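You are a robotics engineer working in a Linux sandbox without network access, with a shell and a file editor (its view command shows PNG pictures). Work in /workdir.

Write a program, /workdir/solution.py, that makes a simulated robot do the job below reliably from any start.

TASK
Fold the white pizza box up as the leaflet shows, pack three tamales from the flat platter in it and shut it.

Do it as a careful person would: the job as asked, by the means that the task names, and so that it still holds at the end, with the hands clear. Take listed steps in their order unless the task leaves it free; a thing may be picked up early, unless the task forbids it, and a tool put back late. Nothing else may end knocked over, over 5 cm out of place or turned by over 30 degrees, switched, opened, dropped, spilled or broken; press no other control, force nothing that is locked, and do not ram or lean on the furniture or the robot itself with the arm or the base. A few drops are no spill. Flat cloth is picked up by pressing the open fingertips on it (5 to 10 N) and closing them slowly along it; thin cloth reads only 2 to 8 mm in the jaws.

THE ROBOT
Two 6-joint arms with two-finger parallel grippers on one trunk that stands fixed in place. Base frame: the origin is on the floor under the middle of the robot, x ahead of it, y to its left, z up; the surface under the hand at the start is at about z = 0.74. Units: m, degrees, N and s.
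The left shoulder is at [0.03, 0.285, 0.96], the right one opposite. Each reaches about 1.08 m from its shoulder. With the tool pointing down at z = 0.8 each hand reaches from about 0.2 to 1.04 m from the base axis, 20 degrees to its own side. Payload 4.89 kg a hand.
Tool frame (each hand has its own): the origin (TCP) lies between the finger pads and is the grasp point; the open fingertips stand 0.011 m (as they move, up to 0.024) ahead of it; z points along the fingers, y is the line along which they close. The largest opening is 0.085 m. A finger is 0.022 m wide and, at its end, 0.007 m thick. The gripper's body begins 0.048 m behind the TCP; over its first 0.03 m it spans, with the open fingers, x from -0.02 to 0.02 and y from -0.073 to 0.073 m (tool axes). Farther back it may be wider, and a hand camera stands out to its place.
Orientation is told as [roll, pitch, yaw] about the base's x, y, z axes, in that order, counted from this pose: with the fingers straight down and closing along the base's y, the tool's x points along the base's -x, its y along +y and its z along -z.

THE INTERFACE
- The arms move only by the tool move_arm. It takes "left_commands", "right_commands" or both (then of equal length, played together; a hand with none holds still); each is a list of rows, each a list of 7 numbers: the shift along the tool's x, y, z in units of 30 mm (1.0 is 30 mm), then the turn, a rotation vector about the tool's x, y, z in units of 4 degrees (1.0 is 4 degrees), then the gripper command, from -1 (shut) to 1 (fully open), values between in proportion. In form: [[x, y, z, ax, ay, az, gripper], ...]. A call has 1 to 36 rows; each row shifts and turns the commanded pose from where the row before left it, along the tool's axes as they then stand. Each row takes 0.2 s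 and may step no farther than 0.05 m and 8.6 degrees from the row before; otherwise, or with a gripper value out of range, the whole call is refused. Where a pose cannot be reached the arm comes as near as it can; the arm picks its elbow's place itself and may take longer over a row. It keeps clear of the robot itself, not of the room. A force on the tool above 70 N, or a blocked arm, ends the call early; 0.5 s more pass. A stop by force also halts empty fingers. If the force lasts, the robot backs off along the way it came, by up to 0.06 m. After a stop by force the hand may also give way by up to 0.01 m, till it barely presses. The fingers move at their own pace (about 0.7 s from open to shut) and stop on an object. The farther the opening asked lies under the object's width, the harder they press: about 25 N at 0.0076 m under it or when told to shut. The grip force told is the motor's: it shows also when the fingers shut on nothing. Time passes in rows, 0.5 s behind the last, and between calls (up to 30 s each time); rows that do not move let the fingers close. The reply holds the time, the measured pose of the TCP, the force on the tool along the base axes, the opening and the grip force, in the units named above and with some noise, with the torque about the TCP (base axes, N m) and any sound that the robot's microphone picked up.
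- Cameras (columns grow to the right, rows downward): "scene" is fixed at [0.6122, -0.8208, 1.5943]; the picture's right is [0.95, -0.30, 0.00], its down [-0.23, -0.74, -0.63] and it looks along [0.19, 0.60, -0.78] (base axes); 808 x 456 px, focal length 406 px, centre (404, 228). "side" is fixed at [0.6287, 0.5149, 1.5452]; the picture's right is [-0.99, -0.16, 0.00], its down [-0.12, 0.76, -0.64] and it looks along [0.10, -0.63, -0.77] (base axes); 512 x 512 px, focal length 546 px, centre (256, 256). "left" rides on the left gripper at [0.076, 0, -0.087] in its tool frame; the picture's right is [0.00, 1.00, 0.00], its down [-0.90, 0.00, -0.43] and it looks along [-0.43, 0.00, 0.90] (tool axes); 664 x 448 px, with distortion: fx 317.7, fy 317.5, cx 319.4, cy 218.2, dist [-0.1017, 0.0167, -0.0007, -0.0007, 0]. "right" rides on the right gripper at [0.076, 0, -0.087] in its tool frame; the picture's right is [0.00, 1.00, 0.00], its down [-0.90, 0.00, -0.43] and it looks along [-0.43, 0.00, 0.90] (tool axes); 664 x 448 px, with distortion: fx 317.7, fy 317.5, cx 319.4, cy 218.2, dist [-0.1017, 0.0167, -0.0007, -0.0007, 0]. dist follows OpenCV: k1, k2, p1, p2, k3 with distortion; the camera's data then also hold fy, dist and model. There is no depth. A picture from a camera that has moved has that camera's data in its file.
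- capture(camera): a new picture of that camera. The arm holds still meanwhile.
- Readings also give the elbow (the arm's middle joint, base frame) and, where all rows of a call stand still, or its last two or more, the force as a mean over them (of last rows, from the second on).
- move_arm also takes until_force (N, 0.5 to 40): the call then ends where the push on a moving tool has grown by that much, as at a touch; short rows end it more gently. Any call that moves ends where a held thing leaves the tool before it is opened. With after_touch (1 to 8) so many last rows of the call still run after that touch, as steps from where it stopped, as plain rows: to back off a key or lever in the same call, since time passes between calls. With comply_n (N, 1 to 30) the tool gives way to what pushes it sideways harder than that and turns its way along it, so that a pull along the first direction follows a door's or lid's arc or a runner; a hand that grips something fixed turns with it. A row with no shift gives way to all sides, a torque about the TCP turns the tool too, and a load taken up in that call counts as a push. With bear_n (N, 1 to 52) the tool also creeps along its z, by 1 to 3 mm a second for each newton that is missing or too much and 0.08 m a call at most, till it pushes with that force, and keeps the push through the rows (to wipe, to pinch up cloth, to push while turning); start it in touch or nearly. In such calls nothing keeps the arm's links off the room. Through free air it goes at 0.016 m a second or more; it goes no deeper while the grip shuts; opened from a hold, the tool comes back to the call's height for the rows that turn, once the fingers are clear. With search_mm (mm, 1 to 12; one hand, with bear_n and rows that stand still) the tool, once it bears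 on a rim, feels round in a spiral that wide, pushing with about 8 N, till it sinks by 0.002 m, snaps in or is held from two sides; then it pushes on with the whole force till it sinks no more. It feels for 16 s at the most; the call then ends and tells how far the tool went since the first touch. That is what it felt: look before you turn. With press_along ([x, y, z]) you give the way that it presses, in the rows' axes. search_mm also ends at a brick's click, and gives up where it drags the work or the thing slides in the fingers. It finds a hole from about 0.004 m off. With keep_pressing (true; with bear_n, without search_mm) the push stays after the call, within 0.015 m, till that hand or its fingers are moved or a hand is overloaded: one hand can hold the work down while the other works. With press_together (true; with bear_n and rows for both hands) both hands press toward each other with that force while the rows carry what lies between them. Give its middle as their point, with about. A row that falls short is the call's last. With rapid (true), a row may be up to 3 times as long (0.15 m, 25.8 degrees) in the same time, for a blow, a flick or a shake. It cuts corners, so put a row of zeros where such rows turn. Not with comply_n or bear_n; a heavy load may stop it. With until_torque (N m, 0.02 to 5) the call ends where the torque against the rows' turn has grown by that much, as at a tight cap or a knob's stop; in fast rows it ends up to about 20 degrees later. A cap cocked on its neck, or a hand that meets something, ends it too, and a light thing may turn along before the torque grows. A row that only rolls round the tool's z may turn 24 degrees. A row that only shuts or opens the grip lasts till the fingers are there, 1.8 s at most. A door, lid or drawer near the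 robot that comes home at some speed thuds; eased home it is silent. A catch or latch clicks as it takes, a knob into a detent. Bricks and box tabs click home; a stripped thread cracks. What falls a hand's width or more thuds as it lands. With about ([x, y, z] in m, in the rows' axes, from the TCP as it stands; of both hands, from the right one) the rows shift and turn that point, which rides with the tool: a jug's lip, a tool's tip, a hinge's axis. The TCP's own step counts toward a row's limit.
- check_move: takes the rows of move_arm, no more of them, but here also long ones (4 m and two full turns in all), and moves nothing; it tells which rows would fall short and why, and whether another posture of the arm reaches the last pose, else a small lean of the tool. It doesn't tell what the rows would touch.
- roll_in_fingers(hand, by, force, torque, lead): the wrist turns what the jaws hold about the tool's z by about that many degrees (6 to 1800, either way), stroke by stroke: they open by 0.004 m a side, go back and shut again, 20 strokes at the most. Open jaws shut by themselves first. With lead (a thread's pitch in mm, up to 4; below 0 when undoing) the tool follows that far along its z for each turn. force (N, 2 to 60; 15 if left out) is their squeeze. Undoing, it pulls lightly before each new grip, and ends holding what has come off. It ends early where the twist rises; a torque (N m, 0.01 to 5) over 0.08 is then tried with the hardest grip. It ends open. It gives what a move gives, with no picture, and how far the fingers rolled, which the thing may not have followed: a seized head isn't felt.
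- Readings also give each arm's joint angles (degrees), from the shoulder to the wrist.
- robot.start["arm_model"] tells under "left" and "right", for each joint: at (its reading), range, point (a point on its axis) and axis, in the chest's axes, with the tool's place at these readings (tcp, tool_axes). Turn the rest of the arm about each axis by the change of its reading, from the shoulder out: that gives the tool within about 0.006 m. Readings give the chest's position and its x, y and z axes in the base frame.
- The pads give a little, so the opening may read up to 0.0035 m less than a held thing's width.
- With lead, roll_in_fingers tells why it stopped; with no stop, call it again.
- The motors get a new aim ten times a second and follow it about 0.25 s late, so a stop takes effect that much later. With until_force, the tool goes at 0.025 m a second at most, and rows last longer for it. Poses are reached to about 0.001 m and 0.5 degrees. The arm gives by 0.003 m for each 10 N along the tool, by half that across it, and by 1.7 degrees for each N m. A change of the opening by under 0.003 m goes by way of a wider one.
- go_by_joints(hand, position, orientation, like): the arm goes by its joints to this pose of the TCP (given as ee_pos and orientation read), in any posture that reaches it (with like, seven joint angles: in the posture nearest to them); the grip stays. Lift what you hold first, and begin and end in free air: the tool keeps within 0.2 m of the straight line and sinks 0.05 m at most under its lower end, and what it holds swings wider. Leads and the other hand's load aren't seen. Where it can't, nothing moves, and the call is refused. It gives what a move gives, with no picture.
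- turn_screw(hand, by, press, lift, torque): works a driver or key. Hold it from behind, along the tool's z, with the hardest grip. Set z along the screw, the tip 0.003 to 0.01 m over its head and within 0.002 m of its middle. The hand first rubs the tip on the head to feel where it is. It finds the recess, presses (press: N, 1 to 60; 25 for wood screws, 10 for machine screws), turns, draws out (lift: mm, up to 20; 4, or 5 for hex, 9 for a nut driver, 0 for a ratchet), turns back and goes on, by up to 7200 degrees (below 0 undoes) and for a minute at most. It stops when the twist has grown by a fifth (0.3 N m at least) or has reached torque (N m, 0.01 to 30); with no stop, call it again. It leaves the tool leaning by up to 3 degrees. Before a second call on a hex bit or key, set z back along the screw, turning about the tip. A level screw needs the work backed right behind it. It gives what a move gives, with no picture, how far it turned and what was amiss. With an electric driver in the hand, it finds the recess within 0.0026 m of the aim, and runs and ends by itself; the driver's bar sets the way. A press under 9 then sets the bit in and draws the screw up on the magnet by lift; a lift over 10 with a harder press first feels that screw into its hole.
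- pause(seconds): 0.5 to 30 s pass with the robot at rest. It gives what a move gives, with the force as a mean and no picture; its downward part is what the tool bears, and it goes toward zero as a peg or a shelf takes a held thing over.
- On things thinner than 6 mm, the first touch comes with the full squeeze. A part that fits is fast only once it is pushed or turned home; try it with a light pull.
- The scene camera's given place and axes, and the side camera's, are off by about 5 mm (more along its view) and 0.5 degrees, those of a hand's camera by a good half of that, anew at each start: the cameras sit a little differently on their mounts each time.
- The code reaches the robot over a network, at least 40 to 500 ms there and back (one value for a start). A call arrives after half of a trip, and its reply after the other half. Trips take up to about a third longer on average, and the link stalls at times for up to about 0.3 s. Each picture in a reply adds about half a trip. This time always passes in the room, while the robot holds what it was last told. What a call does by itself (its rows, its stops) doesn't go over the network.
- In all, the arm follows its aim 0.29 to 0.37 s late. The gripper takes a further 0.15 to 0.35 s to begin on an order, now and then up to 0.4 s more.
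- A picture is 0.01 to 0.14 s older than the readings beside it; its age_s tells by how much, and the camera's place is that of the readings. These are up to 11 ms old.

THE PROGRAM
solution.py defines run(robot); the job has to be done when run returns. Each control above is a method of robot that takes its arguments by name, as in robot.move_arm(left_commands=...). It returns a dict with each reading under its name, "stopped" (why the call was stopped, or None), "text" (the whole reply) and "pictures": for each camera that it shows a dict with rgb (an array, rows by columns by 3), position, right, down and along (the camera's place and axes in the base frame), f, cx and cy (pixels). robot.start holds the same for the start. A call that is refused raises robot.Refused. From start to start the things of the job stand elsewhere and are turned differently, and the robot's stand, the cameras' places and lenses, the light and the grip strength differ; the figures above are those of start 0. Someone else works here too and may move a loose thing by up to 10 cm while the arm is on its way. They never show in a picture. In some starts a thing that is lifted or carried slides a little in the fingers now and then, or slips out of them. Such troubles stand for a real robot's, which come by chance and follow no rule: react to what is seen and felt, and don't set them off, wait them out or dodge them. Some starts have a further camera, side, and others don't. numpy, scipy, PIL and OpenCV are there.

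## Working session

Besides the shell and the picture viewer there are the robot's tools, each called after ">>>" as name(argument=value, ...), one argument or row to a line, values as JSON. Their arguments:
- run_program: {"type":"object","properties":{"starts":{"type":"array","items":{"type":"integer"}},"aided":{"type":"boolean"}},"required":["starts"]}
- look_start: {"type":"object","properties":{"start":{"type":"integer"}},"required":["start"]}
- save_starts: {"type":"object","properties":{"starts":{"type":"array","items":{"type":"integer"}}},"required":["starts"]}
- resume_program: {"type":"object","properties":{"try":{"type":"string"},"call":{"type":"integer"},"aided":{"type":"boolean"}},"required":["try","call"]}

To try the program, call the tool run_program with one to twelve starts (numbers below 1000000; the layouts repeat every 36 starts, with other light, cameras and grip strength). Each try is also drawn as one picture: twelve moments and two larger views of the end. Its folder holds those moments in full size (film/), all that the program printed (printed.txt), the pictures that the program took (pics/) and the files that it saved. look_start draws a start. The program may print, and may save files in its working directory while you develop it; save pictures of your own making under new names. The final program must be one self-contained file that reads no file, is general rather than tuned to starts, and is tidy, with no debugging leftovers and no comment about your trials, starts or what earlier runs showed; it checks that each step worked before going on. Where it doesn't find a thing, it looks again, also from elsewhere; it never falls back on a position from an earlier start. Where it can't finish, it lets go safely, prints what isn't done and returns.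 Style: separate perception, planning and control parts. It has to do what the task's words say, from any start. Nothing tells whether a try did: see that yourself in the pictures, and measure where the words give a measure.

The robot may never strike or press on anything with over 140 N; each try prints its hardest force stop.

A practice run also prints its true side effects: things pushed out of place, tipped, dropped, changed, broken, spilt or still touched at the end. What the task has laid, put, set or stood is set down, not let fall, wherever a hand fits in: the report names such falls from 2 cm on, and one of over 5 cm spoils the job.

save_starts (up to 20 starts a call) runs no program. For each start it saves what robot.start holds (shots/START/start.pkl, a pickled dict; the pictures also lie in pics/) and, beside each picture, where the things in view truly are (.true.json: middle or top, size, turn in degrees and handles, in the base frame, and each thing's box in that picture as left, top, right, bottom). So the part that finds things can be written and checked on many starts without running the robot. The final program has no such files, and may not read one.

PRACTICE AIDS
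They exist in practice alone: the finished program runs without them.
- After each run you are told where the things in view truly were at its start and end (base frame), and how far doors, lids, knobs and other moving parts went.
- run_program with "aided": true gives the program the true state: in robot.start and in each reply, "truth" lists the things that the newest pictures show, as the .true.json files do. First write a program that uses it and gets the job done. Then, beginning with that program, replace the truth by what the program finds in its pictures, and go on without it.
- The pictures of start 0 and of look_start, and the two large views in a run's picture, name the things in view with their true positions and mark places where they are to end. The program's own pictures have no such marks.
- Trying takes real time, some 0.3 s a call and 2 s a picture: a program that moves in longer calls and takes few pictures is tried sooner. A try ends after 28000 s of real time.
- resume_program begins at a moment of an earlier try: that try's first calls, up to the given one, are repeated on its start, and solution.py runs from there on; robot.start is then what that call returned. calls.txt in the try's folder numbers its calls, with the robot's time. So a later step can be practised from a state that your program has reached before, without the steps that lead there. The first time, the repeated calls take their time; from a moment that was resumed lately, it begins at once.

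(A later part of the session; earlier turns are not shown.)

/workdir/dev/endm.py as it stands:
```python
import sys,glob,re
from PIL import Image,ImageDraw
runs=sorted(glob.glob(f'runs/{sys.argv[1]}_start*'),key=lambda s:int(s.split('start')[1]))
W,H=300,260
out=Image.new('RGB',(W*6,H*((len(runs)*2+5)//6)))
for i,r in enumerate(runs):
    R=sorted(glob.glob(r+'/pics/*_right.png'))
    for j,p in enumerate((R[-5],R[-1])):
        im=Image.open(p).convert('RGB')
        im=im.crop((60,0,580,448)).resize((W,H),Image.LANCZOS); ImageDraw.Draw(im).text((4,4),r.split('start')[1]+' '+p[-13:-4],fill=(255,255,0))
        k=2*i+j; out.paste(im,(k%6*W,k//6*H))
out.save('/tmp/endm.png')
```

>>> run_program(
  starts=[4044,4081,4118,4155,4192,4229,4266,4303,4340,4377,4414,4451],
  aided=false,
)

```text
start 4044: the program ran to its end; ended at 705 s after 329 calls; force stops 0; side effects: none; picture: runs/060_start4044/film.png
truly, at the start (base frame, m): white pizza box middle [0.769, -0.179, 0.741], turned -151.0 degrees; tamale middle [0.772, 0.233, 0.759], turned 44.0 degrees; white pizza box inside top [0.77, -0.181, 0.743], turned -151.0 degrees; tamale middle [0.82, 0.176, 0.759], turned 38.0 degrees; tamale middle [0.868, 0.118, 0.759], turned 43.0 degrees; white pizza box right back ear middle [0.728, -0.337, 0.741], turned to 0.0 degrees (shut 90.0, open 0.0); white pizza box right side middle [0.67, -0.235, 0.741], turned to 0.0 degrees (shut 90.0, open 0.0); flat platter middle [0.82, 0.176, 0.744], turned 40.0 degrees; white pizza box back wall middle [0.827, -0.283, 0.741], turned to -0.0 degrees (shut 90.0, open 0.0); white pizza box right front ear middle [0.613, -0.133, 0.741], turned to -0.0 degrees (shut 90.0, open 0.0); white pizza box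 right lid wing middle [0.795, -0.434, 0.741], turned to 0.0 degrees (shut 90.0, open 0.0); white pizza box inner wall middle [0.682, -0.025, 0.741], turned to -0.0 degrees (shut 90.0, open 0.0); white pizza box lid middle [0.882, -0.381, 0.741], turned to 0.0 degrees (shut 90.0, open 0.0); white pizza box front wall middle [0.711, -0.076, 0.741], turned to -0.0 degrees (shut 90.0, open 0.0); white pizza box wall top middle [0.696, -0.05, 0.741], turned to -0.0 degrees (shut 90.0, open 0.0); white pizza box left front ear middle [0.809, -0.022, 0.741], turned to -0.0 degrees (shut 90.0, open 0.0)
truly, at the end (base frame, m): white pizza box middle [0.717, -0.1, 0.741], turned 180.0 degrees; white pizza box inside top [0.717, -0.102, 0.743], turned 180.0 degrees; tamale middle [0.721, -0.101, 0.754], turned 0.0 degrees; tamale middle [0.72, -0.159, 0.754], turned 0.0 degrees; white pizza box right back ear middle [0.66, -0.189, 0.768], turned to 89.5 degrees (shut 90.0, open 0.0); white pizza box wall top middle [0.717, -0.012, 0.794], turned to 90.7 degrees (shut 90.0, open 0.0); white pizza box back wall middle [0.717, -0.193, 0.768], turned to 87.8 degrees (shut 90.0, open 0.0); white pizza box left back ear middle [0.774, -0.189, 0.768], turned to 89.5 degrees (shut 90.0, open 0.0); white pizza box lid middle [0.717, -0.107, 0.791], turned to 94.3 degrees (shut 90.0, open 0.0); white pizza box right front ear middle [0.66, -0.012, 0.768], turned to 89.6 degrees (shut 90.0, open 0.0); white pizza box front wall middle [0.717, -0.009, 0.768], turned to 89.5 degrees (shut 90.0, open 0.0); white pizza box inner wall middle [0.717, -0.016, 0.768], turned to 88.5 degrees (shut 90.0, open 0.0); white pizza box lid flap middle [0.717, -0.02, 0.766], turned to 85.5 degrees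 (shut 90.0, open 0.0); white pizza box right lid wing middle [0.636, -0.105, 0.771], turned to 91.8 degrees (shut 90.0, open 0.0); white pizza box left front ear middle [0.775, -0.012, 0.768], turned to 89.6 degrees (shut 90.0, open 0.0); white pizza box right side middle [0.631, -0.1, 0.768], turned to 89.7 degrees (shut 90.0, open 0.0)
truly, parts that move: white pizza box right back ear turns from 90 (shut) to 0 (open) degrees: 0 at the start, -47.3 to 160.5 on the way, 89.5 at the end; white pizza box right side turns from 90 (shut) to 0 (open) degrees: 0 at the start, 0 to 151.7 on the way, 89.7 at the end; white pizza box back wall turns from 90 (shut) to 0 (open) degrees: -0 at the start, -1.2 to 90.5 on the way, 87.8 at the end; white pizza box right front ear turns from 90 (shut) to 0 (open) degrees: -0 at the start, -47.3 to 158.6 on the way, 89.6 at the end; white pizza box right lid wing turns from 90 (shut) to 0 (open) degrees: 0 at the start, 0 to 158.6 on the way, 91.8 at the end; white pizza box inner wall turns from 90 (shut) to 0 (open) degrees: -0 at the start, -0.5 to 109.2 on the way, 88.5 at the end; white pizza box lid turns from 90 (shut) to 0 (open) degrees: 0 at the start, -1.4 to 94.3 on the way, 94.3 at the end; white pizza box front wall turns from 90 (shut) to 0 (open) degrees: -0 at the start, -0 to 90 on the way, 89.5 at the end
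The box is folded, packed and shut.

start 4081: the program ran to its end; ended at 774 s after 316 calls; force stops 0; side effects: none; picture: runs/060_start4081/film.png
truly, at the start (base frame, m): white pizza box middle [0.737, -0.105, 0.741], turned -171.0 degrees; tamale middle [0.891, 0.323, 0.759], turned -17.0 degrees; white pizza box inside top [0.738, -0.107, 0.743], turned -171.0 degrees; tamale middle [0.864, 0.253, 0.759], turned -23.0 degrees; tamale middle [0.837, 0.183, 0.759], turned -18.0 degrees; white pizza box right back ear middle [0.645, -0.239, 0.741], turned to 0.0 degrees (shut 90.0, open 0.0); white pizza box right side middle [0.626, -0.123, 0.741], turned to -0.0 degrees (shut 90.0, open 0.0); white pizza box right lid wing middle [0.673, -0.353, 0.741], turned to 0.0 degrees (shut 90.0, open 0.0); white pizza box back wall middle [0.756, -0.222, 0.741], turned to -0.0 degrees (shut 90.0, open 0.0); white pizza box right front ear middle [0.607, -0.007, 0.741], turned to -0.0 degrees (shut 90.0, open 0.0); white pizza box inner wall middle [0.709, 0.07, 0.741], turned to -0.0 degrees (shut 90.0, open 0.0); flat platter middle [0.864, 0.253, 0.744], turned -21.0 degrees; white pizza box lid middle [0.774, -0.333, 0.741], turned to 0.0 degrees (shut 90.0, open 0.0); white pizza box wall top middle [0.714, 0.041, 0.741], turned to -0.0 degrees (shut 90.0, open 0.0); white pizza box front wall middle [0.718, 0.012, 0.741], turned to -0.0 degrees (shut 90.0, open 0.0); white pizza box left back ear middle [0.868, -0.203, 0.741], turned to 0.0 degrees (shut 90.0, open 0.0)
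truly, at the end (base frame, m): white pizza box middle [0.718, -0.087, 0.741], turned 180.0 degrees; tamale middle [0.726, -0.038, 0.754], turned 0.0 degrees; white pizza box inside top [0.718, -0.089, 0.743], turned 180.0 degrees; tamale middle [0.723, -0.089, 0.754], turned 0.0 degrees; tamale middle [0.723, -0.145, 0.754], turned 0.0 degrees; white pizza box wall top middle [0.719, 0.001, 0.794], turned to 90.9 degrees (shut 90.0, open 0.0); white pizza box right back ear middle [0.66, -0.175, 0.768], turned to 89.5 degrees (shut 90.0, open 0.0); white pizza box back wall middle [0.718, -0.18, 0.768], turned to 87.7 degrees (shut 90.0, open 0.0); white pizza box right front ear middle [0.662, 0.002, 0.768], turned to 89.6 degrees (shut 90.0, open 0.0); white pizza box front wall middle [0.719, 0.005, 0.768], turned to 89.5 degrees (shut 90.0, open 0.0); white pizza box inner wall middle [0.719, -0.002, 0.768], turned to 88.3 degrees (shut 90.0, open 0.0); white pizza box left back ear middle [0.775, -0.176, 0.768], turned to 89.5 degrees (shut 90.0, open 0.0); white pizza box lid flap middle [0.719, -0.007, 0.767], turned to 85.6 degrees (shut 90.0, open 0.0); white pizza box lid middle [0.718, -0.094, 0.792], turned to 94.2 degrees (shut 90.0, open 0.0); white pizza box left front ear middle [0.776, 0.001, 0.768], turned to 89.6 degrees (shut 90.0, open 0.0); white pizza box right lid wing middle [0.637, -0.091, 0.771], turned to 92.4 degrees (shut 90.0, open 0.0)
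truly, parts that move: white pizza box right back ear turns from 90 (shut) to 0 (open) degrees: 0 at the start, -55.8 to 159.4 on the way, 89.5 at the end; white pizza box right side turns from 90 (shut) to 0 (open) degrees: -0 at the start, -0 to 154.1 on the way, 89.8 at the end; white pizza box right lid wing turns from 90 (shut) to 0 (open) degrees: 0 at the start, 0 to 161.9 on the way, 92.4 at the end; white pizza box back wall turns from 90 (shut) to 0 (open) degrees: -0 at the start, -1.1 to 90.5 on the way, 87.7 at the end; white pizza box right front ear turns from 90 (shut) to 0 (open) degrees: -0 at the start, -55.9 to 156.2 on the way, 89.6 at the end; white pizza box inner wall turns from 90 (shut) to 0 (open) degrees: -0 at the start, -0.4 to 109.3 on the way, 88.3 at the end; white pizza box lid turns from 90 (shut) to 0 (open) degrees: 0 at the start, -1.4 to 94.2 on the way, 94.2 at the end; white pizza box wall top turns from 90 (shut) to 0 (open) degrees: -0 at the start, -0 to 97.2 on the way, 90.9 at the end
The box is folded, packed and shut.

start 4118: the program ran to its end; ended at 666 s after 322 calls; force stops 0; side effects: none; picture: runs/060_start4118/film.png
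truly, at the start (base frame, m): white pizza box middle [0.697, -0.225, 0.741], turned 163.0 degrees; tamale middle [0.863, 0.139, 0.759], turned -119.0 degrees; white pizza box inside top [0.696, -0.227, 0.743], turned 163.0 degrees; tamale middle [0.929, 0.105, 0.759], turned -113.0 degrees; tamale middle [0.796, 0.174, 0.759], turned -114.0 degrees; white pizza box right back ear middle [0.554, -0.304, 0.741], turned to 0.0 degrees (shut 90.0, open 0.0); white pizza box back wall middle [0.662, -0.338, 0.741], turned to -0.0 degrees (shut 90.0, open 0.0); white pizza box right lid wing middle [0.53, -0.419, 0.741], turned to 0.0 degrees (shut 90.0, open 0.0); white pizza box lid middle [0.629, -0.446, 0.741], turned to 0.0 degrees (shut 90.0, open 0.0); white pizza box right side middle [0.589, -0.192, 0.741], turned to -0.0 degrees (shut 90.0, open 0.0); white pizza box left back ear middle [0.771, -0.371, 0.741], turned to 0.0 degrees (shut 90.0, open 0.0); white pizza box left lid wing middle [0.726, -0.48, 0.741], turned to 0.0 degrees (shut 90.0, open 0.0); white pizza box lid flap middle [0.597, -0.55, 0.741], turned to 0.0 degrees (shut 90.0, open 0.0); white pizza box left side middle [0.805, -0.258, 0.741], turned to -0.0 degrees (shut 90.0, open 0.0); white pizza box right front ear middle [0.623, -0.08, 0.741], turned to -0.0 degrees (shut 90.0, open 0.0); white pizza box front wall middle [0.732, -0.112, 0.741], turned to -0.0 degrees (shut 90.0, open 0.0)
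truly, at the end (base frame, m): white pizza box middle [0.668, -0.088, 0.741], turned -180.0 degrees; tamale middle [0.667, -0.039, 0.754], turned -179.0 degrees; white pizza box inside top [0.668, -0.089, 0.743], turned -180.0 degrees; tamale middle [0.669, -0.089, 0.754], turned 179.0 degrees; tamale middle [0.668, -0.146, 0.754], turned -180.0 degrees; white pizza box wall top middle [0.668, 0.001, 0.794], turned to 90.8 degrees (shut 90.0, open 0.0); white pizza box back wall middle [0.668, -0.18, 0.768], turned to 87.7 degrees (shut 90.0, open 0.0); white pizza box right back ear middle [0.61, -0.176, 0.768], turned to 89.5 degrees (shut 90.0, open 0.0); white pizza box left back ear middle [0.725, -0.176, 0.768], turned to 89.5 degrees (shut 90.0, open 0.0); white pizza box front wall middle [0.668, 0.004, 0.768], turned to 89.5 degrees (shut 90.0, open 0.0); white pizza box inner wall middle [0.668, -0.003, 0.768], turned to 88.5 degrees (shut 90.0, open 0.0); white pizza box right front ear middle [0.61, 0.001, 0.768], turned to 89.6 degrees (shut 90.0, open 0.0); white pizza box lid flap middle [0.668, -0.007, 0.767], turned to 85.8 degrees (shut 90.0, open 0.0); white pizza box left front ear middle [0.725, 0.001, 0.768], turned to 89.6 degrees (shut 90.0, open 0.0); white pizza box lid middle [0.668, -0.095, 0.792], turned to 94.0 degrees (shut 90.0, open 0.0); white pizza box right lid wing middle [0.586, -0.092, 0.771], turned to 92.1 degrees (shut 90.0, open 0.0)
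truly, parts that move: white pizza box right back ear turns from 90 (shut) to 0 (open) degrees: 0 at the start, -58.6 to 160.1 on the way, 89.5 at the end; white pizza box back wall turns from 90 (shut) to 0 (open) degrees: -0 at the start, -1 to 90.5 on the way, 87.7 at the end; white pizza box right lid wing turns from 90 (shut) to 0 (open) degrees: 0 at the start, 0 to 163.9 on the way, 92.1 at the end; white pizza box lid turns from 90 (shut) to 0 (open) degrees: 0 at the start, -1.3 to 94 on the way, 94 at the end; white pizza box right side turns from 90 (shut) to 0 (open) degrees: -0 at the start, -0 to 154.9 on the way, 89.7 at the end; white pizza box left back ear turns from 90 (shut) to 0 (open) degrees: 0 at the start, -27.9 to 158.3 on the way, 89.5 at the end; white pizza box left lid wing turns from 90 (shut) to 0 (open) degrees: 0 at the start, 0 to 160.3 on the way, 93.3 at the end; white pizza box lid flap turns from 90 (shut) to 0 (open) degrees: 0 at the start, 0 to 112.1 on the way, 85.8 at the end
The box is folded, packed and shut.

start 4155: the program ran to its end; ended at 718 s after 321 calls; force stops 0; side effects: none; picture: runs/060_start4155/film.png
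truly, at the start (base frame, m): white pizza box middle [0.779, -0.097, 0.741], turned -158.0 degrees; tamale middle [0.92, 0.119, 0.759], turned -29.0 degrees; white pizza box inside top [0.779, -0.098, 0.743], turned -158.0 degrees; tamale middle [0.999, 0.246, 0.759], turned -28.0 degrees; tamale middle [0.96, 0.182, 0.759], turned -34.0 degrees; white pizza box right side middle [0.674, -0.139, 0.741], turned to 0.0 degrees (shut 90.0, open 0.0); white pizza box right front ear middle [0.63, -0.029, 0.741], turned to -0.0 degrees (shut 90.0, open 0.0); white pizza box right back ear middle [0.717, -0.248, 0.741], turned to 0.0 degrees (shut 90.0, open 0.0); white pizza box front wall middle [0.735, 0.013, 0.741], turned to -0.0 degrees (shut 90.0, open 0.0); white pizza box wall top middle [0.724, 0.041, 0.741], turned to -0.0 degrees (shut 90.0, open 0.0); white pizza box back wall middle [0.823, -0.206, 0.741], turned to -0.0 degrees (shut 90.0, open 0.0); white pizza box inner wall middle [0.713, 0.068, 0.741], turned to -0.0 degrees (shut 90.0, open 0.0); white pizza box right lid wing middle [0.77, -0.353, 0.741], turned to 0.0 degrees (shut 90.0, open 0.0); white pizza box left side middle [0.884, -0.055, 0.741], turned to 0.0 degrees (shut 90.0, open 0.0); white pizza box left front ear middle [0.84, 0.054, 0.741], turned to -0.0 degrees (shut 90.0, open 0.0); flat platter middle [0.96, 0.182, 0.744], turned -32.0 degrees
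truly, at the end (base frame, m): white pizza box middle [0.717, -0.09, 0.741], turned 179.0 degrees; tamale middle [0.723, -0.045, 0.754], turned -2.0 degrees; white pizza box inside top [0.717, -0.091, 0.743], turned 179.0 degrees; tamale middle [0.724, -0.093, 0.754], turned -1.0 degrees; white pizza box wall top middle [0.718, -0.001, 0.795], turned to 89.2 degrees (shut 90.0, open 0.0); white pizza box right back ear middle [0.659, -0.177, 0.768], turned to 89.5 degrees (shut 90.0, open 0.0); white pizza box back wall middle [0.716, -0.182, 0.768], turned to 87.7 degrees (shut 90.0, open 0.0); white pizza box right front ear middle [0.661, -0.001, 0.768], turned to 89.6 degrees (shut 90.0, open 0.0); white pizza box front wall middle [0.718, 0.002, 0.768], turned to 89.5 degrees (shut 90.0, open 0.0); white pizza box left back ear middle [0.774, -0.179, 0.768], turned to 89.5 degrees (shut 90.0, open 0.0); white pizza box inner wall middle [0.718, -0.005, 0.768], turned to 90.0 degrees (shut 90.0, open 0.0); white pizza box lid flap middle [0.718, -0.009, 0.768], turned to 86.0 degrees (shut 90.0, open 0.0); white pizza box lid middle [0.717, -0.097, 0.792], turned to 93.8 degrees (shut 90.0, open 0.0); white pizza box left front ear middle [0.776, -0.002, 0.768], turned to 89.6 degrees (shut 90.0, open 0.0); white pizza box right lid wing middle [0.636, -0.093, 0.771], turned to 92.3 degrees (shut 90.0, open 0.0); white pizza box right side middle [0.631, -0.089, 0.768], turned to 89.5 degrees (shut 90.0, open 0.0)
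truly, parts that move: white pizza box right side turns from 90 (shut) to 0 (open) degrees: 0 at the start, 0 to 152.6 on the way, 89.5 at the end; white pizza box right front ear turns from 90 (shut) to 0 (open) degrees: -0 at the start, -50.8 to 158.8 on the way, 89.6 at the end; white pizza box right back ear turns from 90 (shut) to 0 (open) degrees: 0 at the start, -50.8 to 159.3 on the way, 89.5 at the end; white pizza box front wall turns from 90 (shut) to 0 (open) degrees: -0 at the start, -0 to 89.9 on the way, 89.5 at the end; white pizza box wall top turns from 90 (shut) to 0 (open) degrees: -0 at the start, -0 to 92.1 on the way, 89.2 at the end; white pizza box back wall turns from 90 (shut) to 0 (open) degrees: -0 at the start, -1.1 to 90.5 on the way, 87.7 at the end; white pizza box inner wall turns from 90 (shut) to 0 (open) degrees: -0 at the start, -1.6 to 109.1 on the way, 90 at the end; white pizza box right lid wing turns from 90 (shut) to 0 (open) degrees: 0 at the start, 0 to 161.8 on the way, 92.3 at the end
The box is folded, packed and shut.

start 4192: the program ran to its end; ended at 767 s after 330 calls; force stops 0; side effects: none; picture: runs/060_start4192/film.png
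truly, at the start (base frame, m): white pizza box middle [0.859, -0.248, 0.741], turned 180.0 degrees; tamale middle [0.754, 0.193, 0.759], turned -172.0 degrees; white pizza box inside top [0.859, -0.25, 0.743], turned 180.0 degrees; tamale middle [0.767, 0.119, 0.759], turned -166.0 degrees; tamale middle [0.741, 0.266, 0.759], turned -167.0 degrees; white pizza box right side middle [0.746, -0.247, 0.741], turned to 0.0 degrees (shut 90.0, open 0.0); white pizza box right back ear middle [0.745, -0.365, 0.741], turned to 0.0 degrees (shut 90.0, open 0.0); white pizza box right front ear middle [0.747, -0.13, 0.741], turned to -0.0 degrees (shut 90.0, open 0.0); white pizza box back wall middle [0.858, -0.366, 0.741], turned to -0.0 degrees (shut 90.0, open 0.0); flat platter middle [0.754, 0.193, 0.744], turned -170.0 degrees; white pizza box right lid wing middle [0.755, -0.482, 0.741], turned to 0.0 degrees (shut 90.0, open 0.0); white pizza box front wall middle [0.86, -0.13, 0.741], turned to -0.0 degrees (shut 90.0, open 0.0); white pizza box wall top middle [0.86, -0.1, 0.741], turned to -0.0 degrees (shut 90.0, open 0.0); white pizza box lid middle [0.858, -0.479, 0.741], turned to 0.0 degrees (shut 90.0, open 0.0); white pizza box inner wall middle [0.86, -0.071, 0.741], turned to -0.0 degrees (shut 90.0, open 0.0); white pizza box left side middle [0.972, -0.249, 0.741], turned to 0.0 degrees (shut 90.0, open 0.0)
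truly, at the end (base frame, m): white pizza box middle [0.663, -0.09, 0.741], turned 179.0 degrees; tamale middle [0.663, -0.042, 0.754], turned 179.0 degrees; tamale middle [0.662, -0.091, 0.754], turned 179.0 degrees; tamale middle [0.662, -0.149, 0.754], turned 179.0 degrees; white pizza box wall top middle [0.664, -0.002, 0.795], turned to 89.0 degrees (shut 90.0, open 0.0); white pizza box back wall middle [0.661, -0.183, 0.768], turned to 87.8 degrees (shut 90.0, open 0.0); white pizza box left back ear middle [0.718, -0.18, 0.768], turned to 89.6 degrees (shut 90.0, open 0.0); white pizza box right back ear middle [0.603, -0.178, 0.768], turned to 89.6 degrees (shut 90.0, open 0.0); white pizza box front wall middle [0.665, 0.002, 0.768], turned to 89.5 degrees (shut 90.0, open 0.0); white pizza box inner wall middle [0.664, -0.006, 0.768], turned to 90.2 degrees (shut 90.0, open 0.0); white pizza box right front ear middle [0.607, -0.001, 0.768], turned to 89.6 degrees (shut 90.0, open 0.0); flat platter middle [0.754, 0.193, 0.744], turned -170.0 degrees; white pizza box lid flap middle [0.664, -0.01, 0.767], turned to 85.6 degrees (shut 90.0, open 0.0); white pizza box lid middle [0.662, -0.097, 0.792], turned to 94.2 degrees (shut 90.0, open 0.0); white pizza box left front ear middle [0.722, -0.003, 0.768], turned to 89.6 degrees (shut 90.0, open 0.0); white pizza box left lid wing middle [0.743, -0.096, 0.771], turned to 94.3 degrees (shut 90.0, open 0.0)
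truly, parts that move: white pizza box right side turns from 90 (shut) to 0 (open) degrees: 0 at the start, 0 to 153 on the way, 89.6 at the end; white pizza box right back ear turns from 90 (shut) to 0 (open) degrees: 0 at the start, -52.2 to 159.7 on the way, 89.6 at the end; white pizza box right front ear turns from 90 (shut) to 0 (open) degrees: -0 at the start, -52.2 to 161 on the way, 89.6 at the end; white pizza box back wall turns from 90 (shut) to 0 (open) degrees: -0 at the start, -1.8 to 90.5 on the way, 87.8 at the end; white pizza box right lid wing turns from 90 (shut) to 0 (open) degrees: 0 at the start, 0 to 161.2 on the way, 91.9 at the end; white pizza box front wall turns from 90 (shut) to 0 (open) degrees: -0 at the start, -0 to 89.9 on the way, 89.5 at the end; white pizza box wall top turns from 90 (shut) to 0 (open) degrees: -0 at the start, -0 to 92 on the way, 89 at the end; white pizza box lid turns from 90 (shut) to 0 (open) degrees: 0 at the start, -1.5 to 94.2 on the way, 94.2 at the end
The box is folded, packed and shut.

start 4229: the program ran to its end; ended at 673 s after 331 calls; force stops 0; side effects: none; picture: runs/060_start4229/film.png
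truly, at the start (base frame, m): white pizza box middle [0.819, -0.176, 0.741], turned 165.0 degrees; tamale middle [0.916, 0.302, 0.759], turned 157.0 degrees; white pizza box inside top [0.819, -0.178, 0.743], turned 165.0 degrees; tamale middle [0.882, 0.234, 0.759], turned 152.0 degrees; tamale middle [0.849, 0.167, 0.759], turned 158.0 degrees; white pizza box right back ear middle [0.679, -0.259, 0.741], turned to 0.0 degrees (shut 90.0, open 0.0); white pizza box right side middle [0.71, -0.146, 0.741], turned to 0.0 degrees (shut 90.0, open 0.0); white pizza box right lid wing middle [0.657, -0.375, 0.741], turned to 0.0 degrees (shut 90.0, open 0.0); white pizza box right front ear middle [0.742, -0.032, 0.741], turned to -0.0 degrees (shut 90.0, open 0.0); white pizza box back wall middle [0.788, -0.29, 0.741], turned to -0.0 degrees (shut 90.0, open 0.0); white pizza box lid middle [0.757, -0.399, 0.741], turned to 0.0 degrees (shut 90.0, open 0.0)
truly, at the end (base frame, m): white pizza box middle [0.722, -0.092, 0.741], turned 179.0 degrees; tamale middle [0.724, -0.044, 0.754], turned 179.0 degrees; white pizza box inside top [0.722, -0.093, 0.743], turned 179.0 degrees; tamale middle [0.722, -0.095, 0.754], turned 180.0 degrees; tamale middle [0.722, -0.15, 0.754], turned -180.0 degrees; white pizza box wall top middle [0.723, -0.003, 0.795], turned to 89.7 degrees (shut 90.0, open 0.0); white pizza box right back ear middle [0.664, -0.18, 0.768], turned to 89.5 degrees (shut 90.0, open 0.0); white pizza box back wall middle [0.721, -0.184, 0.768], turned to 87.7 degrees (shut 90.0, open 0.0); white pizza box right front ear middle [0.665, -0.003, 0.768], turned to 89.6 degrees (shut 90.0, open 0.0); white pizza box front wall middle [0.723, 0.0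, 0.768], turned to 89.5 degrees (shut 90.0, open 0.0); white pizza box inner wall middle [0.723, -0.007, 0.768], turned to 89.6 degrees (shut 90.0, open 0.0); white pizza box left back ear middle [0.778, -0.181, 0.768], turned to 89.5 degrees (shut 90.0, open 0.0); white pizza box lid flap middle [0.723, -0.012, 0.768], turned to 86.0 degrees (shut 90.0, open 0.0); white pizza box lid middle [0.722, -0.099, 0.792], turned to 93.8 degrees (shut 90.0, open 0.0); white pizza box left front ear middle [0.78, -0.004, 0.768], turned to 89.6 degrees (shut 90.0, open 0.0); white pizza box right lid wing middle [0.641, -0.095, 0.771], turned to 92.0 degrees (shut 90.0, open 0.0)
truly, parts that move: white pizza box right back ear turns from 90 (shut) to 0 (open) degrees: 0 at the start, -54.9 to 159.1 on the way, 89.5 at the end; white pizza box right side turns from 90 (shut) to 0 (open) degrees: 0 at the start, 0 to 153.8 on the way, 89.5 at the end; white pizza box right lid wing turns from 90 (shut) to 0 (open) degrees: 0 at the start, 0 to 161.2 on the way, 92 at the end; white pizza box right front ear turns from 90 (shut) to 0 (open) degrees: -0 at the start, -55 to 159.3 on the way, 89.6 at the end; white pizza box back wall turns from 90 (shut) to 0 (open) degrees: -0 at the start, -1.1 to 90.5 on the way, 87.7 at the end; white pizza box lid turns from 90 (shut) to 0 (open) degrees: 0 at the start, -1.3 to 93.8 on the way, 93.8 at the end; white pizza box left back ear turns from 90 (shut) to 0 (open) degrees: 0 at the start, -27.9 to 157.1 on the way, 89.5 at the end; white pizza box left side turns from 90 (shut) to 0 (open) degrees: 0 at the start, 0 to 146.4 on the way, 89.5 at the end
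The box is folded, packed and shut.

start 4266: the program ran to its end; ended at 662 s after 325 calls; force stops 0; side effects: none; picture: runs/060_start4266/film.png
truly, at the start (base frame, m): white pizza box middle [0.743, -0.191, 0.741], turned -164.0 degrees; tamale middle [0.812, 0.19, 0.759], turned 55.0 degrees; white pizza box inside top [0.743, -0.193, 0.743], turned -164.0 degrees; tamale middle [0.749, 0.231, 0.759], turned 61.0 degrees; tamale middle [0.874, 0.149, 0.759], turned 60.0 degrees; white pizza box right side middle [0.634, -0.221, 0.741], turned to 0.0 degrees (shut 90.0, open 0.0); flat platter middle [0.812, 0.19, 0.744], turned 57.0 degrees; white pizza box right back ear middle [0.666, -0.334, 0.741], turned to 0.0 degrees (shut 90.0, open 0.0); white pizza box right front ear middle [0.603, -0.108, 0.741], turned to -0.0 degrees (shut 90.0, open 0.0); white pizza box back wall middle [0.775, -0.305, 0.741], turned to -0.0 degrees (shut 90.0, open 0.0); white pizza box right lid wing middle [0.707, -0.445, 0.741], turned to 0.0 degrees (shut 90.0, open 0.0); white pizza box front wall middle [0.711, -0.077, 0.741], turned to -0.0 degrees (shut 90.0, open 0.0); white pizza box wall top middle [0.703, -0.048, 0.741], turned to -0.0 degrees (shut 90.0, open 0.0); white pizza box inner wall middle [0.695, -0.02, 0.741], turned to -0.0 degrees (shut 90.0, open 0.0); white pizza box lid middle [0.805, -0.414, 0.741], turned to 0.0 degrees (shut 90.0, open 0.0); white pizza box left side middle [0.852, -0.161, 0.741], turned to 0.0 degrees (shut 90.0, open 0.0)
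truly, at the end (base frame, m): white pizza box middle [0.715, -0.089, 0.741], turned 180.0 degrees; tamale middle [0.72, -0.045, 0.754], turned 0.0 degrees; white pizza box inside top [0.715, -0.09, 0.743], turned 180.0 degrees; tamale middle [0.716, -0.092, 0.754], turned -1.0 degrees; tamale middle [0.717, -0.148, 0.754], turned -1.0 degrees; white pizza box wall top middle [0.716, 0.0, 0.795], turned to 89.0 degrees (shut 90.0, open 0.0); white pizza box right back ear middle [0.658, -0.177, 0.768], turned to 89.6 degrees (shut 90.0, open 0.0); white pizza box back wall middle [0.715, -0.181, 0.768], turned to 87.7 degrees (shut 90.0, open 0.0); white pizza box right front ear middle [0.658, 0.0, 0.768], turned to 89.6 degrees (shut 90.0, open 0.0); white pizza box front wall middle [0.716, 0.003, 0.768], turned to 89.5 degrees (shut 90.0, open 0.0); white pizza box inner wall middle [0.716, -0.004, 0.768], turned to 90.3 degrees (shut 90.0, open 0.0); white pizza box left back ear middle [0.773, -0.177, 0.768], turned to 89.6 degrees (shut 90.0, open 0.0); white pizza box lid flap middle [0.716, -0.009, 0.767], turned to 85.8 degrees (shut 90.0, open 0.0); white pizza box lid middle [0.715, -0.096, 0.792], turned to 94.0 degrees (shut 90.0, open 0.0); white pizza box left front ear middle [0.773, 0.0, 0.768], turned to 89.6 degrees (shut 90.0, open 0.0); flat platter middle [0.812, 0.19, 0.744], turned 57.0 degrees
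truly, parts that move: white pizza box right side turns from 90 (shut) to 0 (open) degrees: 0 at the start, 0 to 151.1 on the way, 89.6 at the end; white pizza box right back ear turns from 90 (shut) to 0 (open) degrees: 0 at the start, -45.2 to 161.1 on the way, 89.6 at the end; white pizza box right front ear turns from 90 (shut) to 0 (open) degrees: -0 at the start, -45.2 to 157.8 on the way, 89.6 at the end; white pizza box back wall turns from 90 (shut) to 0 (open) degrees: -0 at the start, -1.1 to 90.5 on the way, 87.7 at the end; white pizza box right lid wing turns from 90 (shut) to 0 (open) degrees: 0 at the start, 0 to 162.3 on the way, 92.2 at the end; white pizza box front wall turns from 90 (shut) to 0 (open) degrees: -0 at the start, -0 to 89.9 on the way, 89.5 at the end; white pizza box wall top turns from 90 (shut) to 0 (open) degrees: -0 at the start, -0 to 97.3 on the way, 89 at the end; white pizza box inner wall turns from 90 (shut) to 0 (open) degrees: -0 at the start, -1.6 to 108.9 on the way, 90.3 at the end
The box is folded, packed and shut.

start 4303: the program ran to its end; ended at 688 s after 325 calls; force stops 0; side effects: none; picture: runs/060_start4303/film.png
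truly, at the start (base frame, m): white pizza box middle [0.821, -0.1, 0.741], turned -175.0 degrees; tamale middle [0.764, 0.313, 0.759], turned -129.0 degrees; white pizza box inside top [0.821, -0.102, 0.743], turned -175.0 degrees; tamale middle [0.82, 0.263, 0.759], turned -134.0 degrees; tamale middle [0.875, 0.212, 0.759], turned -128.0 degrees; white pizza box right side middle [0.708, -0.11, 0.741], turned to 0.0 degrees (shut 90.0, open 0.0); white pizza box right back ear middle [0.72, -0.227, 0.741], turned to 0.0 degrees (shut 90.0, open 0.0); white pizza box right front ear middle [0.698, 0.007, 0.741], turned to -0.0 degrees (shut 90.0, open 0.0); white pizza box right lid wing middle [0.741, -0.343, 0.741], turned to 0.0 degrees (shut 90.0, open 0.0); white pizza box back wall middle [0.832, -0.218, 0.741], turned to -0.0 degrees (shut 90.0, open 0.0); white pizza box front wall middle [0.81, 0.018, 0.741], turned to -0.0 degrees (shut 90.0, open 0.0); flat platter middle [0.82, 0.263, 0.744], turned -132.0 degrees; white pizza box wall top middle [0.807, 0.048, 0.741], turned to -0.0 degrees (shut 90.0, open 0.0)
truly, at the end (base frame, m): white pizza box middle [0.722, -0.086, 0.741], turned 180.0 degrees; tamale middle [0.722, -0.036, 0.754], turned 180.0 degrees; white pizza box inside top [0.722, -0.087, 0.743], turned 180.0 degrees; tamale middle [0.719, -0.087, 0.754], turned -179.0 degrees; tamale middle [0.719, -0.143, 0.754], turned -180.0 degrees; white pizza box wall top middle [0.722, 0.003, 0.794], turned to 90.7 degrees (shut 90.0, open 0.0); white pizza box right back ear middle [0.664, -0.174, 0.768], turned to 89.5 degrees (shut 90.0, open 0.0); white pizza box back wall middle [0.722, -0.178, 0.768], turned to 87.8 degrees (shut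 90.0, open 0.0); white pizza box right front ear middle [0.664, 0.003, 0.768], turned to 89.6 degrees (shut 90.0, open 0.0); white pizza box front wall middle [0.722, 0.006, 0.768], turned to 89.5 degrees (shut 90.0, open 0.0); white pizza box inner wall middle [0.722, -0.001, 0.768], turned to 88.5 degrees (shut 90.0, open 0.0); white pizza box lid flap middle [0.722, -0.005, 0.767], turned to 85.6 degrees (shut 90.0, open 0.0); white pizza box left back ear middle [0.779, -0.174, 0.768], turned to 89.5 degrees (shut 90.0, open 0.0); white pizza box lid middle [0.722, -0.093, 0.791], turned to 94.2 degrees (shut 90.0, open 0.0); white pizza box left front ear middle [0.779, 0.003, 0.768], turned to 89.6 degrees (shut 90.0, open 0.0); white pizza box right lid wing middle [0.64, -0.09, 0.771], turned to 92.3 degrees (shut 90.0, open 0.0)
truly, parts that move: white pizza box right side turns from 90 (shut) to 0 (open) degrees: 0 at the start, 0 to 154.4 on the way, 89.7 at the end; white pizza box right back ear turns from 90 (shut) to 0 (open) degrees: 0 at the start, -57 to 160.8 on the way, 89.5 at the end; white pizza box right front ear turns from 90 (shut) to 0 (open) degrees: -0 at the start, -57.1 to 159 on the way, 89.6 at the end; white pizza box right lid wing turns from 90 (shut) to 0 (open) degrees: 0 at the start, 0 to 162.3 on the way, 92.3 at the end; white pizza box back wall turns from 90 (shut) to 0 (open) degrees: -0 at the start, -1 to 90.5 on the way, 87.8 at the end; white pizza box front wall turns from 90 (shut) to 0 (open) degrees: -0 at the start, -0 to 90.2 on the way, 89.5 at the end; white pizza box wall top turns from 90 (shut) to 0 (open) degrees: -0 at the start, -0 to 97.4 on the way, 90.7 at the end; white pizza box lid turns from 90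 (shut) to 0 (open) degrees: 0 at the start, -1.3 to 94.2 on the way, 94.2 at the end
The box is folded, packed and shut.

start 4340: the program ran to its end; ended at 613 s after 321 calls; force stops 0; side effects: none; picture: runs/060_start4340/film.png
truly, at the start (base frame, m): white pizza box middle [0.794, -0.188, 0.741], turned -154.0 degrees; tamale middle [0.74, 0.223, 0.759], turned -115.0 degrees; white pizza box inside top [0.795, -0.189, 0.743], turned -154.0 degrees; tamale middle [0.872, 0.152, 0.759], turned -114.0 degrees; tamale middle [0.806, 0.188, 0.759], turned -120.0 degrees; white pizza box right side middle [0.692, -0.237, 0.741], turned to 0.0 degrees (shut 90.0, open 0.0); white pizza box right front ear middle [0.641, -0.131, 0.741], turned to -0.0 degrees (shut 90.0, open 0.0); white pizza box front wall middle [0.743, -0.081, 0.741], turned to -0.0 degrees (shut 90.0, open 0.0); white pizza box right back ear middle [0.743, -0.343, 0.741], turned to 0.0 degrees (shut 90.0, open 0.0); white pizza box wall top middle [0.73, -0.054, 0.741], turned to -0.0 degrees (shut 90.0, open 0.0); white pizza box inner wall middle [0.717, -0.028, 0.741], turned to -0.0 degrees (shut 90.0, open 0.0); white pizza box back wall middle [0.845, -0.294, 0.741], turned to -0.0 degrees (shut 90.0, open 0.0); white pizza box left side middle [0.896, -0.139, 0.741], turned to 0.0 degrees (shut 90.0, open 0.0); white pizza box left front ear middle [0.845, -0.033, 0.741], turned to -0.0 degrees (shut 90.0, open 0.0); white pizza box right lid wing middle [0.803, -0.444, 0.741], turned to 0.0 degrees (shut 90.0, open 0.0); white pizza box left back ear middle [0.947, -0.245, 0.741], turned to 0.0 degrees (shut 90.0, open 0.0)
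truly, at the end (base frame, m): white pizza box middle [0.72, -0.087, 0.741], turned 179.0 degrees; tamale middle [0.72, -0.039, 0.754], turned 179.0 degrees; white pizza box inside top [0.72, -0.089, 0.743], turned 179.0 degrees; tamale middle [0.719, -0.09, 0.754], turned 180.0 degrees; tamale middle [0.719, -0.146, 0.754], turned 179.0 degrees; white pizza box wall top middle [0.721, 0.001, 0.794], turned to 91.5 degrees (shut 90.0, open 0.0); white pizza box right back ear middle [0.662, -0.175, 0.768], turned to 89.5 degrees (shut 90.0, open 0.0); white pizza box back wall middle [0.719, -0.18, 0.768], turned to 87.7 degrees (shut 90.0, open 0.0); white pizza box right front ear middle [0.664, 0.002, 0.768], turned to 89.6 degrees (shut 90.0, open 0.0); white pizza box front wall middle [0.721, 0.004, 0.768], turned to 89.5 degrees (shut 90.0, open 0.0); white pizza box inner wall middle [0.721, -0.003, 0.768], turned to 87.7 degrees (shut 90.0, open 0.0); white pizza box left back ear middle [0.777, -0.177, 0.768], turned to 89.5 degrees (shut 90.0, open 0.0); white pizza box lid flap middle [0.721, -0.007, 0.767], turned to 85.6 degrees (shut 90.0, open 0.0); white pizza box lid middle [0.72, -0.095, 0.792], turned to 94.1 degrees (shut 90.0, open 0.0); white pizza box left front ear middle [0.779, 0.0, 0.768], turned to 89.6 degrees (shut 90.0, open 0.0); flat platter middle [0.806, 0.188, 0.744], turned -118.0 degrees
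truly, parts that move: white pizza box right side turns from 90 (shut) to 0 (open) degrees: 0 at the start, 0 to 154.1 on the way, 89.7 at the end; white pizza box right front ear turns from 90 (shut) to 0 (open) degrees: -0 at the start, -55.9 to 158.8 on the way, 89.6 at the end; white pizza box front wall turns from 90 (shut) to 0 (open) degrees: -0 at the start, -0 to 90 on the way, 89.5 at the end; white pizza box right back ear turns from 90 (shut) to 0 (open) degrees: 0 at the start, -55.9 to 160.5 on the way, 89.5 at the end; white pizza box wall top turns from 90 (shut) to 0 (open) degrees: -0 at the start, -0 to 97.2 on the way, 91.5 at the end; white pizza box inner wall turns from 90 (shut) to 0 (open) degrees: -0 at the start, -1.6 to 109.1 on the way, 87.7 at the end; white pizza box back wall turns from 90 (shut) to 0 (open) degrees: -0 at the start, -1.3 to 90.5 on the way, 87.7 at the end; white pizza box left side turns from 90 (shut) to 0 (open) degrees: 0 at the start, 0 to 147 on the way, 89.6 at the end
The box is folded, packed and shut.

start 4377: the program ran to its end; ended at 690 s after 324 calls; force stops 0; side effects: none; picture: runs/060_start4377/film.png
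truly, at the start (base frame, m): white pizza box middle [0.749, -0.223, 0.741], turned 165.0 degrees; tamale middle [0.779, 0.172, 0.759], turned -24.0 degrees; white pizza box inside top [0.749, -0.225, 0.743], turned 165.0 degrees; tamale middle [0.807, 0.242, 0.759], turned -18.0 degrees; tamale middle [0.751, 0.103, 0.759], turned -19.0 degrees; white pizza box right back ear middle [0.609, -0.307, 0.741], turned to 0.0 degrees (shut 90.0, open 0.0); white pizza box right side middle [0.64, -0.193, 0.741], turned to 0.0 degrees (shut 90.0, open 0.0); white pizza box right lid wing middle [0.588, -0.422, 0.741], turned to 0.0 degrees (shut 90.0, open 0.0); white pizza box back wall middle [0.718, -0.337, 0.741], turned to -0.0 degrees (shut 90.0, open 0.0); flat platter middle [0.779, 0.172, 0.744], turned -22.0 degrees; white pizza box right front ear middle [0.671, -0.08, 0.741], turned to -0.0 degrees (shut 90.0, open 0.0); white pizza box lid middle [0.688, -0.446, 0.741], turned to 0.0 degrees (shut 90.0, open 0.0); white pizza box front wall middle [0.78, -0.109, 0.741], turned to -0.0 degrees (shut 90.0, open 0.0); white pizza box left back ear middle [0.827, -0.366, 0.741], turned to 0.0 degrees (shut 90.0, open 0.0); white pizza box wall top middle [0.788, -0.08, 0.741], turned to -0.0 degrees (shut 90.0, open 0.0); white pizza box inner wall middle [0.796, -0.052, 0.741], turned to -0.0 degrees (shut 90.0, open 0.0)
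truly, at the end (base frame, m): white pizza box middle [0.661, -0.097, 0.741], turned 179.0 degrees; tamale middle [0.666, -0.054, 0.754], turned -1.0 degrees; white pizza box inside top [0.661, -0.099, 0.743], turned 179.0 degrees; tamale middle [0.665, -0.098, 0.754], turned -1.0 degrees; tamale middle [0.664, -0.155, 0.754], turned -1.0 degrees; white pizza box wall top middle [0.662, -0.009, 0.794], turned to 91.7 degrees (shut 90.0, open 0.0); white pizza box back wall middle [0.659, -0.19, 0.768], turned to 87.7 degrees (shut 90.0, open 0.0); white pizza box left back ear middle [0.716, -0.187, 0.768], turned to 89.5 degrees (shut 90.0, open 0.0); white pizza box right back ear middle [0.602, -0.185, 0.768], turned to 89.6 degrees (shut 90.0, open 0.0); white pizza box front wall middle [0.662, -0.006, 0.768], turned to 89.5 degrees (shut 90.0, open 0.0); white pizza box lid middle [0.66, -0.104, 0.792], turned to 94.2 degrees (shut 90.0, open 0.0); white pizza box inner wall middle [0.662, -0.013, 0.768], turned to 87.5 degrees (shut 90.0, open 0.0); white pizza box right front ear middle [0.605, -0.008, 0.768], turned to 89.6 degrees (shut 90.0, open 0.0); white pizza box lid flap middle [0.662, -0.017, 0.767], turned to 85.6 degrees (shut 90.0, open 0.0); white pizza box left front ear middle [0.72, -0.01, 0.768], turned to 89.6 degrees (shut 90.0, open 0.0); flat platter middle [0.779, 0.172, 0.744], turned -22.0 degrees
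truly, parts that move: white pizza box right back ear turns from 90 (shut) to 0 (open) degrees: 0 at the start, -59.6 to 162.2 on the way, 89.6 at the end; white pizza box right side turns from 90 (shut) to 0 (open) degrees: 0 at the start, 0 to 155.2 on the way, 90.2 at the end; white pizza box right lid wing turns from 90 (shut) to 0 (open) degrees: 0 at the start, 0 to 160.3 on the way, 92.1 at the end; white pizza box back wall turns from 90 (shut) to 0 (open) degrees: -0 at the start, -1 to 90.5 on the way, 87.7 at the end; white pizza box right front ear turns from 90 (shut) to 0 (open) degrees: -0 at the start, -59.7 to 160 on the way, 89.6 at the end; white pizza box lid turns from 90 (shut) to 0 (open) degrees: 0 at the start, -1.4 to 94.2 on the way, 94.2 at the end; white pizza box front wall turns from 90 (shut) to 0 (open) degrees: -0 at the start, -0 to 89.9 on the way, 89.5 at the end; white pizza box left back ear turns from 90 (shut) to 0 (open) degrees: 0 at the start, -31.4 to 154.9 on the way, 89.5 at the end
The box is folded, packed and shut.

start 4414: the program ran to its end; ended at 691 s after 320 calls; force stops 0; side effects: none; picture: runs/060_start4414/film.png
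truly, at the start (base frame, m): white pizza box middle [0.793, -0.225, 0.741], turned 177.0 degrees; tamale middle [0.834, 0.168, 0.759], turned -49.0 degrees; white pizza box inside top [0.793, -0.226, 0.743], turned 177.0 degrees; tamale middle [0.888, 0.22, 0.759], turned -43.0 degrees; tamale middle [0.779, 0.117, 0.759], turned -44.0 degrees; white pizza box right side middle [0.68, -0.219, 0.741], turned to 0.0 degrees (shut 90.0, open 0.0); white pizza box right back ear middle [0.674, -0.336, 0.741], turned to 0.0 degrees (shut 90.0, open 0.0); white pizza box right front ear middle [0.687, -0.101, 0.741], turned to -0.0 degrees (shut 90.0, open 0.0); white pizza box back wall middle [0.787, -0.343, 0.741], turned to -0.0 degrees (shut 90.0, open 0.0); white pizza box front wall middle [0.799, -0.106, 0.741], turned to -0.0 degrees (shut 90.0, open 0.0); flat platter middle [0.834, 0.168, 0.744], turned -47.0 degrees; white pizza box wall top middle [0.801, -0.077, 0.741], turned to -0.0 degrees (shut 90.0, open 0.0); white pizza box right lid wing middle [0.678, -0.454, 0.741], turned to 0.0 degrees (shut 90.0, open 0.0); white pizza box inner wall middle [0.803, -0.047, 0.741], turned to -0.0 degrees (shut 90.0, open 0.0); white pizza box left side middle [0.906, -0.231, 0.741], turned to 0.0 degrees (shut 90.0, open 0.0); white pizza box lid middle [0.781, -0.456, 0.741], turned to 0.0 degrees (shut 90.0, open 0.0)
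truly, at the end (base frame, m): white pizza box middle [0.67, -0.087, 0.741], turned 179.0 degrees; tamale middle [0.675, -0.039, 0.754], turned 0.0 degrees; white pizza box inside top [0.67, -0.089, 0.743], turned 179.0 degrees; tamale middle [0.673, -0.09, 0.754], turned 0.0 degrees; tamale middle [0.675, -0.146, 0.754], turned -1.0 degrees; white pizza box wall top middle [0.671, 0.002, 0.795], turned to 90.1 degrees (shut 90.0, open 0.0); white pizza box back wall middle [0.668, -0.18, 0.768], turned to 87.7 degrees (shut 90.0, open 0.0); white pizza box right back ear middle [0.611, -0.175, 0.768], turned to 89.5 degrees (shut 90.0, open 0.0); white pizza box left back ear middle [0.726, -0.176, 0.768], turned to 89.5 degrees (shut 90.0, open 0.0); white pizza box front wall middle [0.671, 0.005, 0.768], turned to 89.5 degrees (shut 90.0, open 0.0); white pizza box inner wall middle [0.671, -0.002, 0.768], turned to 89.1 degrees (shut 90.0, open 0.0); white pizza box right front ear middle [0.614, 0.002, 0.768], turned to 89.6 degrees (shut 90.0, open 0.0); white pizza box lid flap middle [0.671, -0.007, 0.767], turned to 85.7 degrees (shut 90.0, open 0.0); white pizza box left front ear middle [0.729, 0.0, 0.768], turned to 89.6 degrees (shut 90.0, open 0.0); white pizza box lid middle [0.67, -0.094, 0.792], turned to 94.1 degrees (shut 90.0, open 0.0); flat platter middle [0.834, 0.168, 0.744], turned -47.0 degrees
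truly, parts that move: white pizza box right side turns from 90 (shut) to 0 (open) degrees: 0 at the start, 0 to 150.3 on the way, 89.6 at the end; white pizza box right back ear turns from 90 (shut) to 0 (open) degrees: 0 at the start, -42 to 161.4 on the way, 89.5 at the end; white pizza box right front ear turns from 90 (shut) to 0 (open) degrees: -0 at the start, -42.1 to 158.4 on the way, 89.6 at the end; white pizza box back wall turns from 90 (shut) to 0 (open) degrees: -0 at the start, -1.1 to 90.5 on the way, 87.7 at the end; white pizza box front wall turns from 90 (shut) to 0 (open) degrees: -0 at the start, -0 to 90 on the way, 89.5 at the end; white pizza box wall top turns from 90 (shut) to 0 (open) degrees: -0 at the start, -0 to 97.4 on the way, 90.1 at the end; white pizza box right lid wing turns from 90 (shut) to 0 (open) degrees: 0 at the start, 0 to 158.8 on the way, 92.1 at the end; white pizza box inner wall turns from 90 (shut) to 0 (open) degrees: -0 at the start, -1.6 to 109.8 on the way, 89.1 at the end
The box is folded, packed and shut.

start 4451: the program ran to its end; ended at 683 s after 326 calls; force stops 0; side effects: none; picture: runs/060_start4451/film.png
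truly, at the start (base frame, m): white pizza box middle [0.77, -0.221, 0.741], turned 137.0 degrees; tamale middle [0.918, 0.136, 0.759], turned -95.0 degrees; white pizza box inside top [0.769, -0.222, 0.743], turned 137.0 degrees; tamale middle [0.844, 0.148, 0.759], turned -101.0 degrees; tamale middle [0.77, 0.159, 0.759], turned -96.0 degrees; white pizza box right back ear middle [0.608, -0.229, 0.741], turned to 0.0 degrees (shut 90.0, open 0.0); white pizza box back wall middle [0.689, -0.307, 0.741], turned to -0.0 degrees (shut 90.0, open 0.0); white pizza box right side middle [0.688, -0.143, 0.741], turned to 0.0 degrees (shut 90.0, open 0.0); white pizza box right lid wing middle [0.535, -0.321, 0.741], turned to 0.0 degrees (shut 90.0, open 0.0); white pizza box lid middle [0.612, -0.389, 0.741], turned to -0.0 degrees (shut 90.0, open 0.0); flat platter middle [0.844, 0.148, 0.744], turned -99.0 degrees; white pizza box left back ear middle [0.772, -0.384, 0.741], turned to 0.0 degrees (shut 90.0, open 0.0); white pizza box right front ear middle [0.769, -0.058, 0.741], turned to -0.0 degrees (shut 90.0, open 0.0); white pizza box left side middle [0.853, -0.299, 0.741], turned to -0.0 degrees (shut 90.0, open 0.0); white pizza box left lid wing middle [0.684, -0.462, 0.741], turned to 0.0 degrees (shut 90.0, open 0.0); white pizza box front wall middle [0.852, -0.135, 0.741], turned to -0.0 degrees (shut 90.0, open 0.0)
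truly, at the end (base frame, m): white pizza box middle [0.672, -0.09, 0.741], turned -179.0 degrees; tamale middle [0.676, -0.045, 0.754], turned 0.0 degrees; white pizza box inside top [0.672, -0.092, 0.743], turned -179.0 degrees; tamale middle [0.673, -0.093, 0.754], turned 2.0 degrees; tamale middle [0.673, -0.149, 0.754], turned 1.0 degrees; white pizza box wall top middle [0.671, -0.001, 0.794], turned to 91.4 degrees (shut 90.0, open 0.0); white pizza box back wall middle [0.673, -0.183, 0.768], turned to 87.7 degrees (shut 90.0, open 0.0); white pizza box right back ear middle [0.616, -0.179, 0.768], turned to 89.5 degrees (shut 90.0, open 0.0); white pizza box left back ear middle [0.73, -0.178, 0.768], turned to 89.5 degrees (shut 90.0, open 0.0); white pizza box front wall middle [0.671, 0.002, 0.768], turned to 89.5 degrees (shut 90.0, open 0.0); white pizza box inner wall middle [0.671, -0.005, 0.768], turned to 87.8 degrees (shut 90.0, open 0.0); white pizza box right front ear middle [0.614, -0.002, 0.768], turned to 89.6 degrees (shut 90.0, open 0.0); white pizza box lid flap middle [0.671, -0.01, 0.767], turned to 85.8 degrees (shut 90.0, open 0.0); white pizza box left front ear middle [0.728, -0.001, 0.768], turned to 89.6 degrees (shut 90.0, open 0.0); white pizza box lid middle [0.672, -0.097, 0.792], turned to 94.0 degrees (shut 90.0, open 0.0); white pizza box right lid wing middle [0.59, -0.095, 0.771], turned to 91.9 degrees (shut 90.0, open 0.0)
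truly, parts that move: white pizza box right back ear turns from 90 (shut) to 0 (open) degrees: 0 at the start, -65.7 to 159.1 on the way, 89.5 at the end; white pizza box back wall turns from 90 (shut) to 0 (open) degrees: -0 at the start, -1.3 to 90.5 on the way, 87.7 at the end; white pizza box right side turns from 90 (shut) to 0 (open) degrees: 0 at the start, 0 to 157.1 on the way, 90.2 at the end; white pizza box right lid wing turns from 90 (shut) to 0 (open) degrees: 0 at the start, 0 to 161.8 on the way, 91.9 at the end; white pizza box lid turns from 90 (shut) to 0 (open) degrees: -0 at the start, -1.3 to 94 on the way, 94 at the end; white pizza box left back ear turns from 90 (shut) to 0 (open) degrees: 0 at the start, -27.9 to 159.3 on the way, 89.5 at the end; white pizza box right front ear turns from 90 (shut) to 0 (open) degrees: -0 at the start, -65.8 to 158.9 on the way, 89.6 at the end; white pizza box left side turns from 90 (shut) to 0 (open) degrees: -0 at the start, -0 to 146.9 on the way, 89.6 at the end
The box is folded, packed and shut.
```

```bash
cd /workdir && python3 dev/endm.py 060; cat runs/060_*/printed.txt | sort | uniq -c
```

```text
     12 The box is folded, packed and shut.
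```

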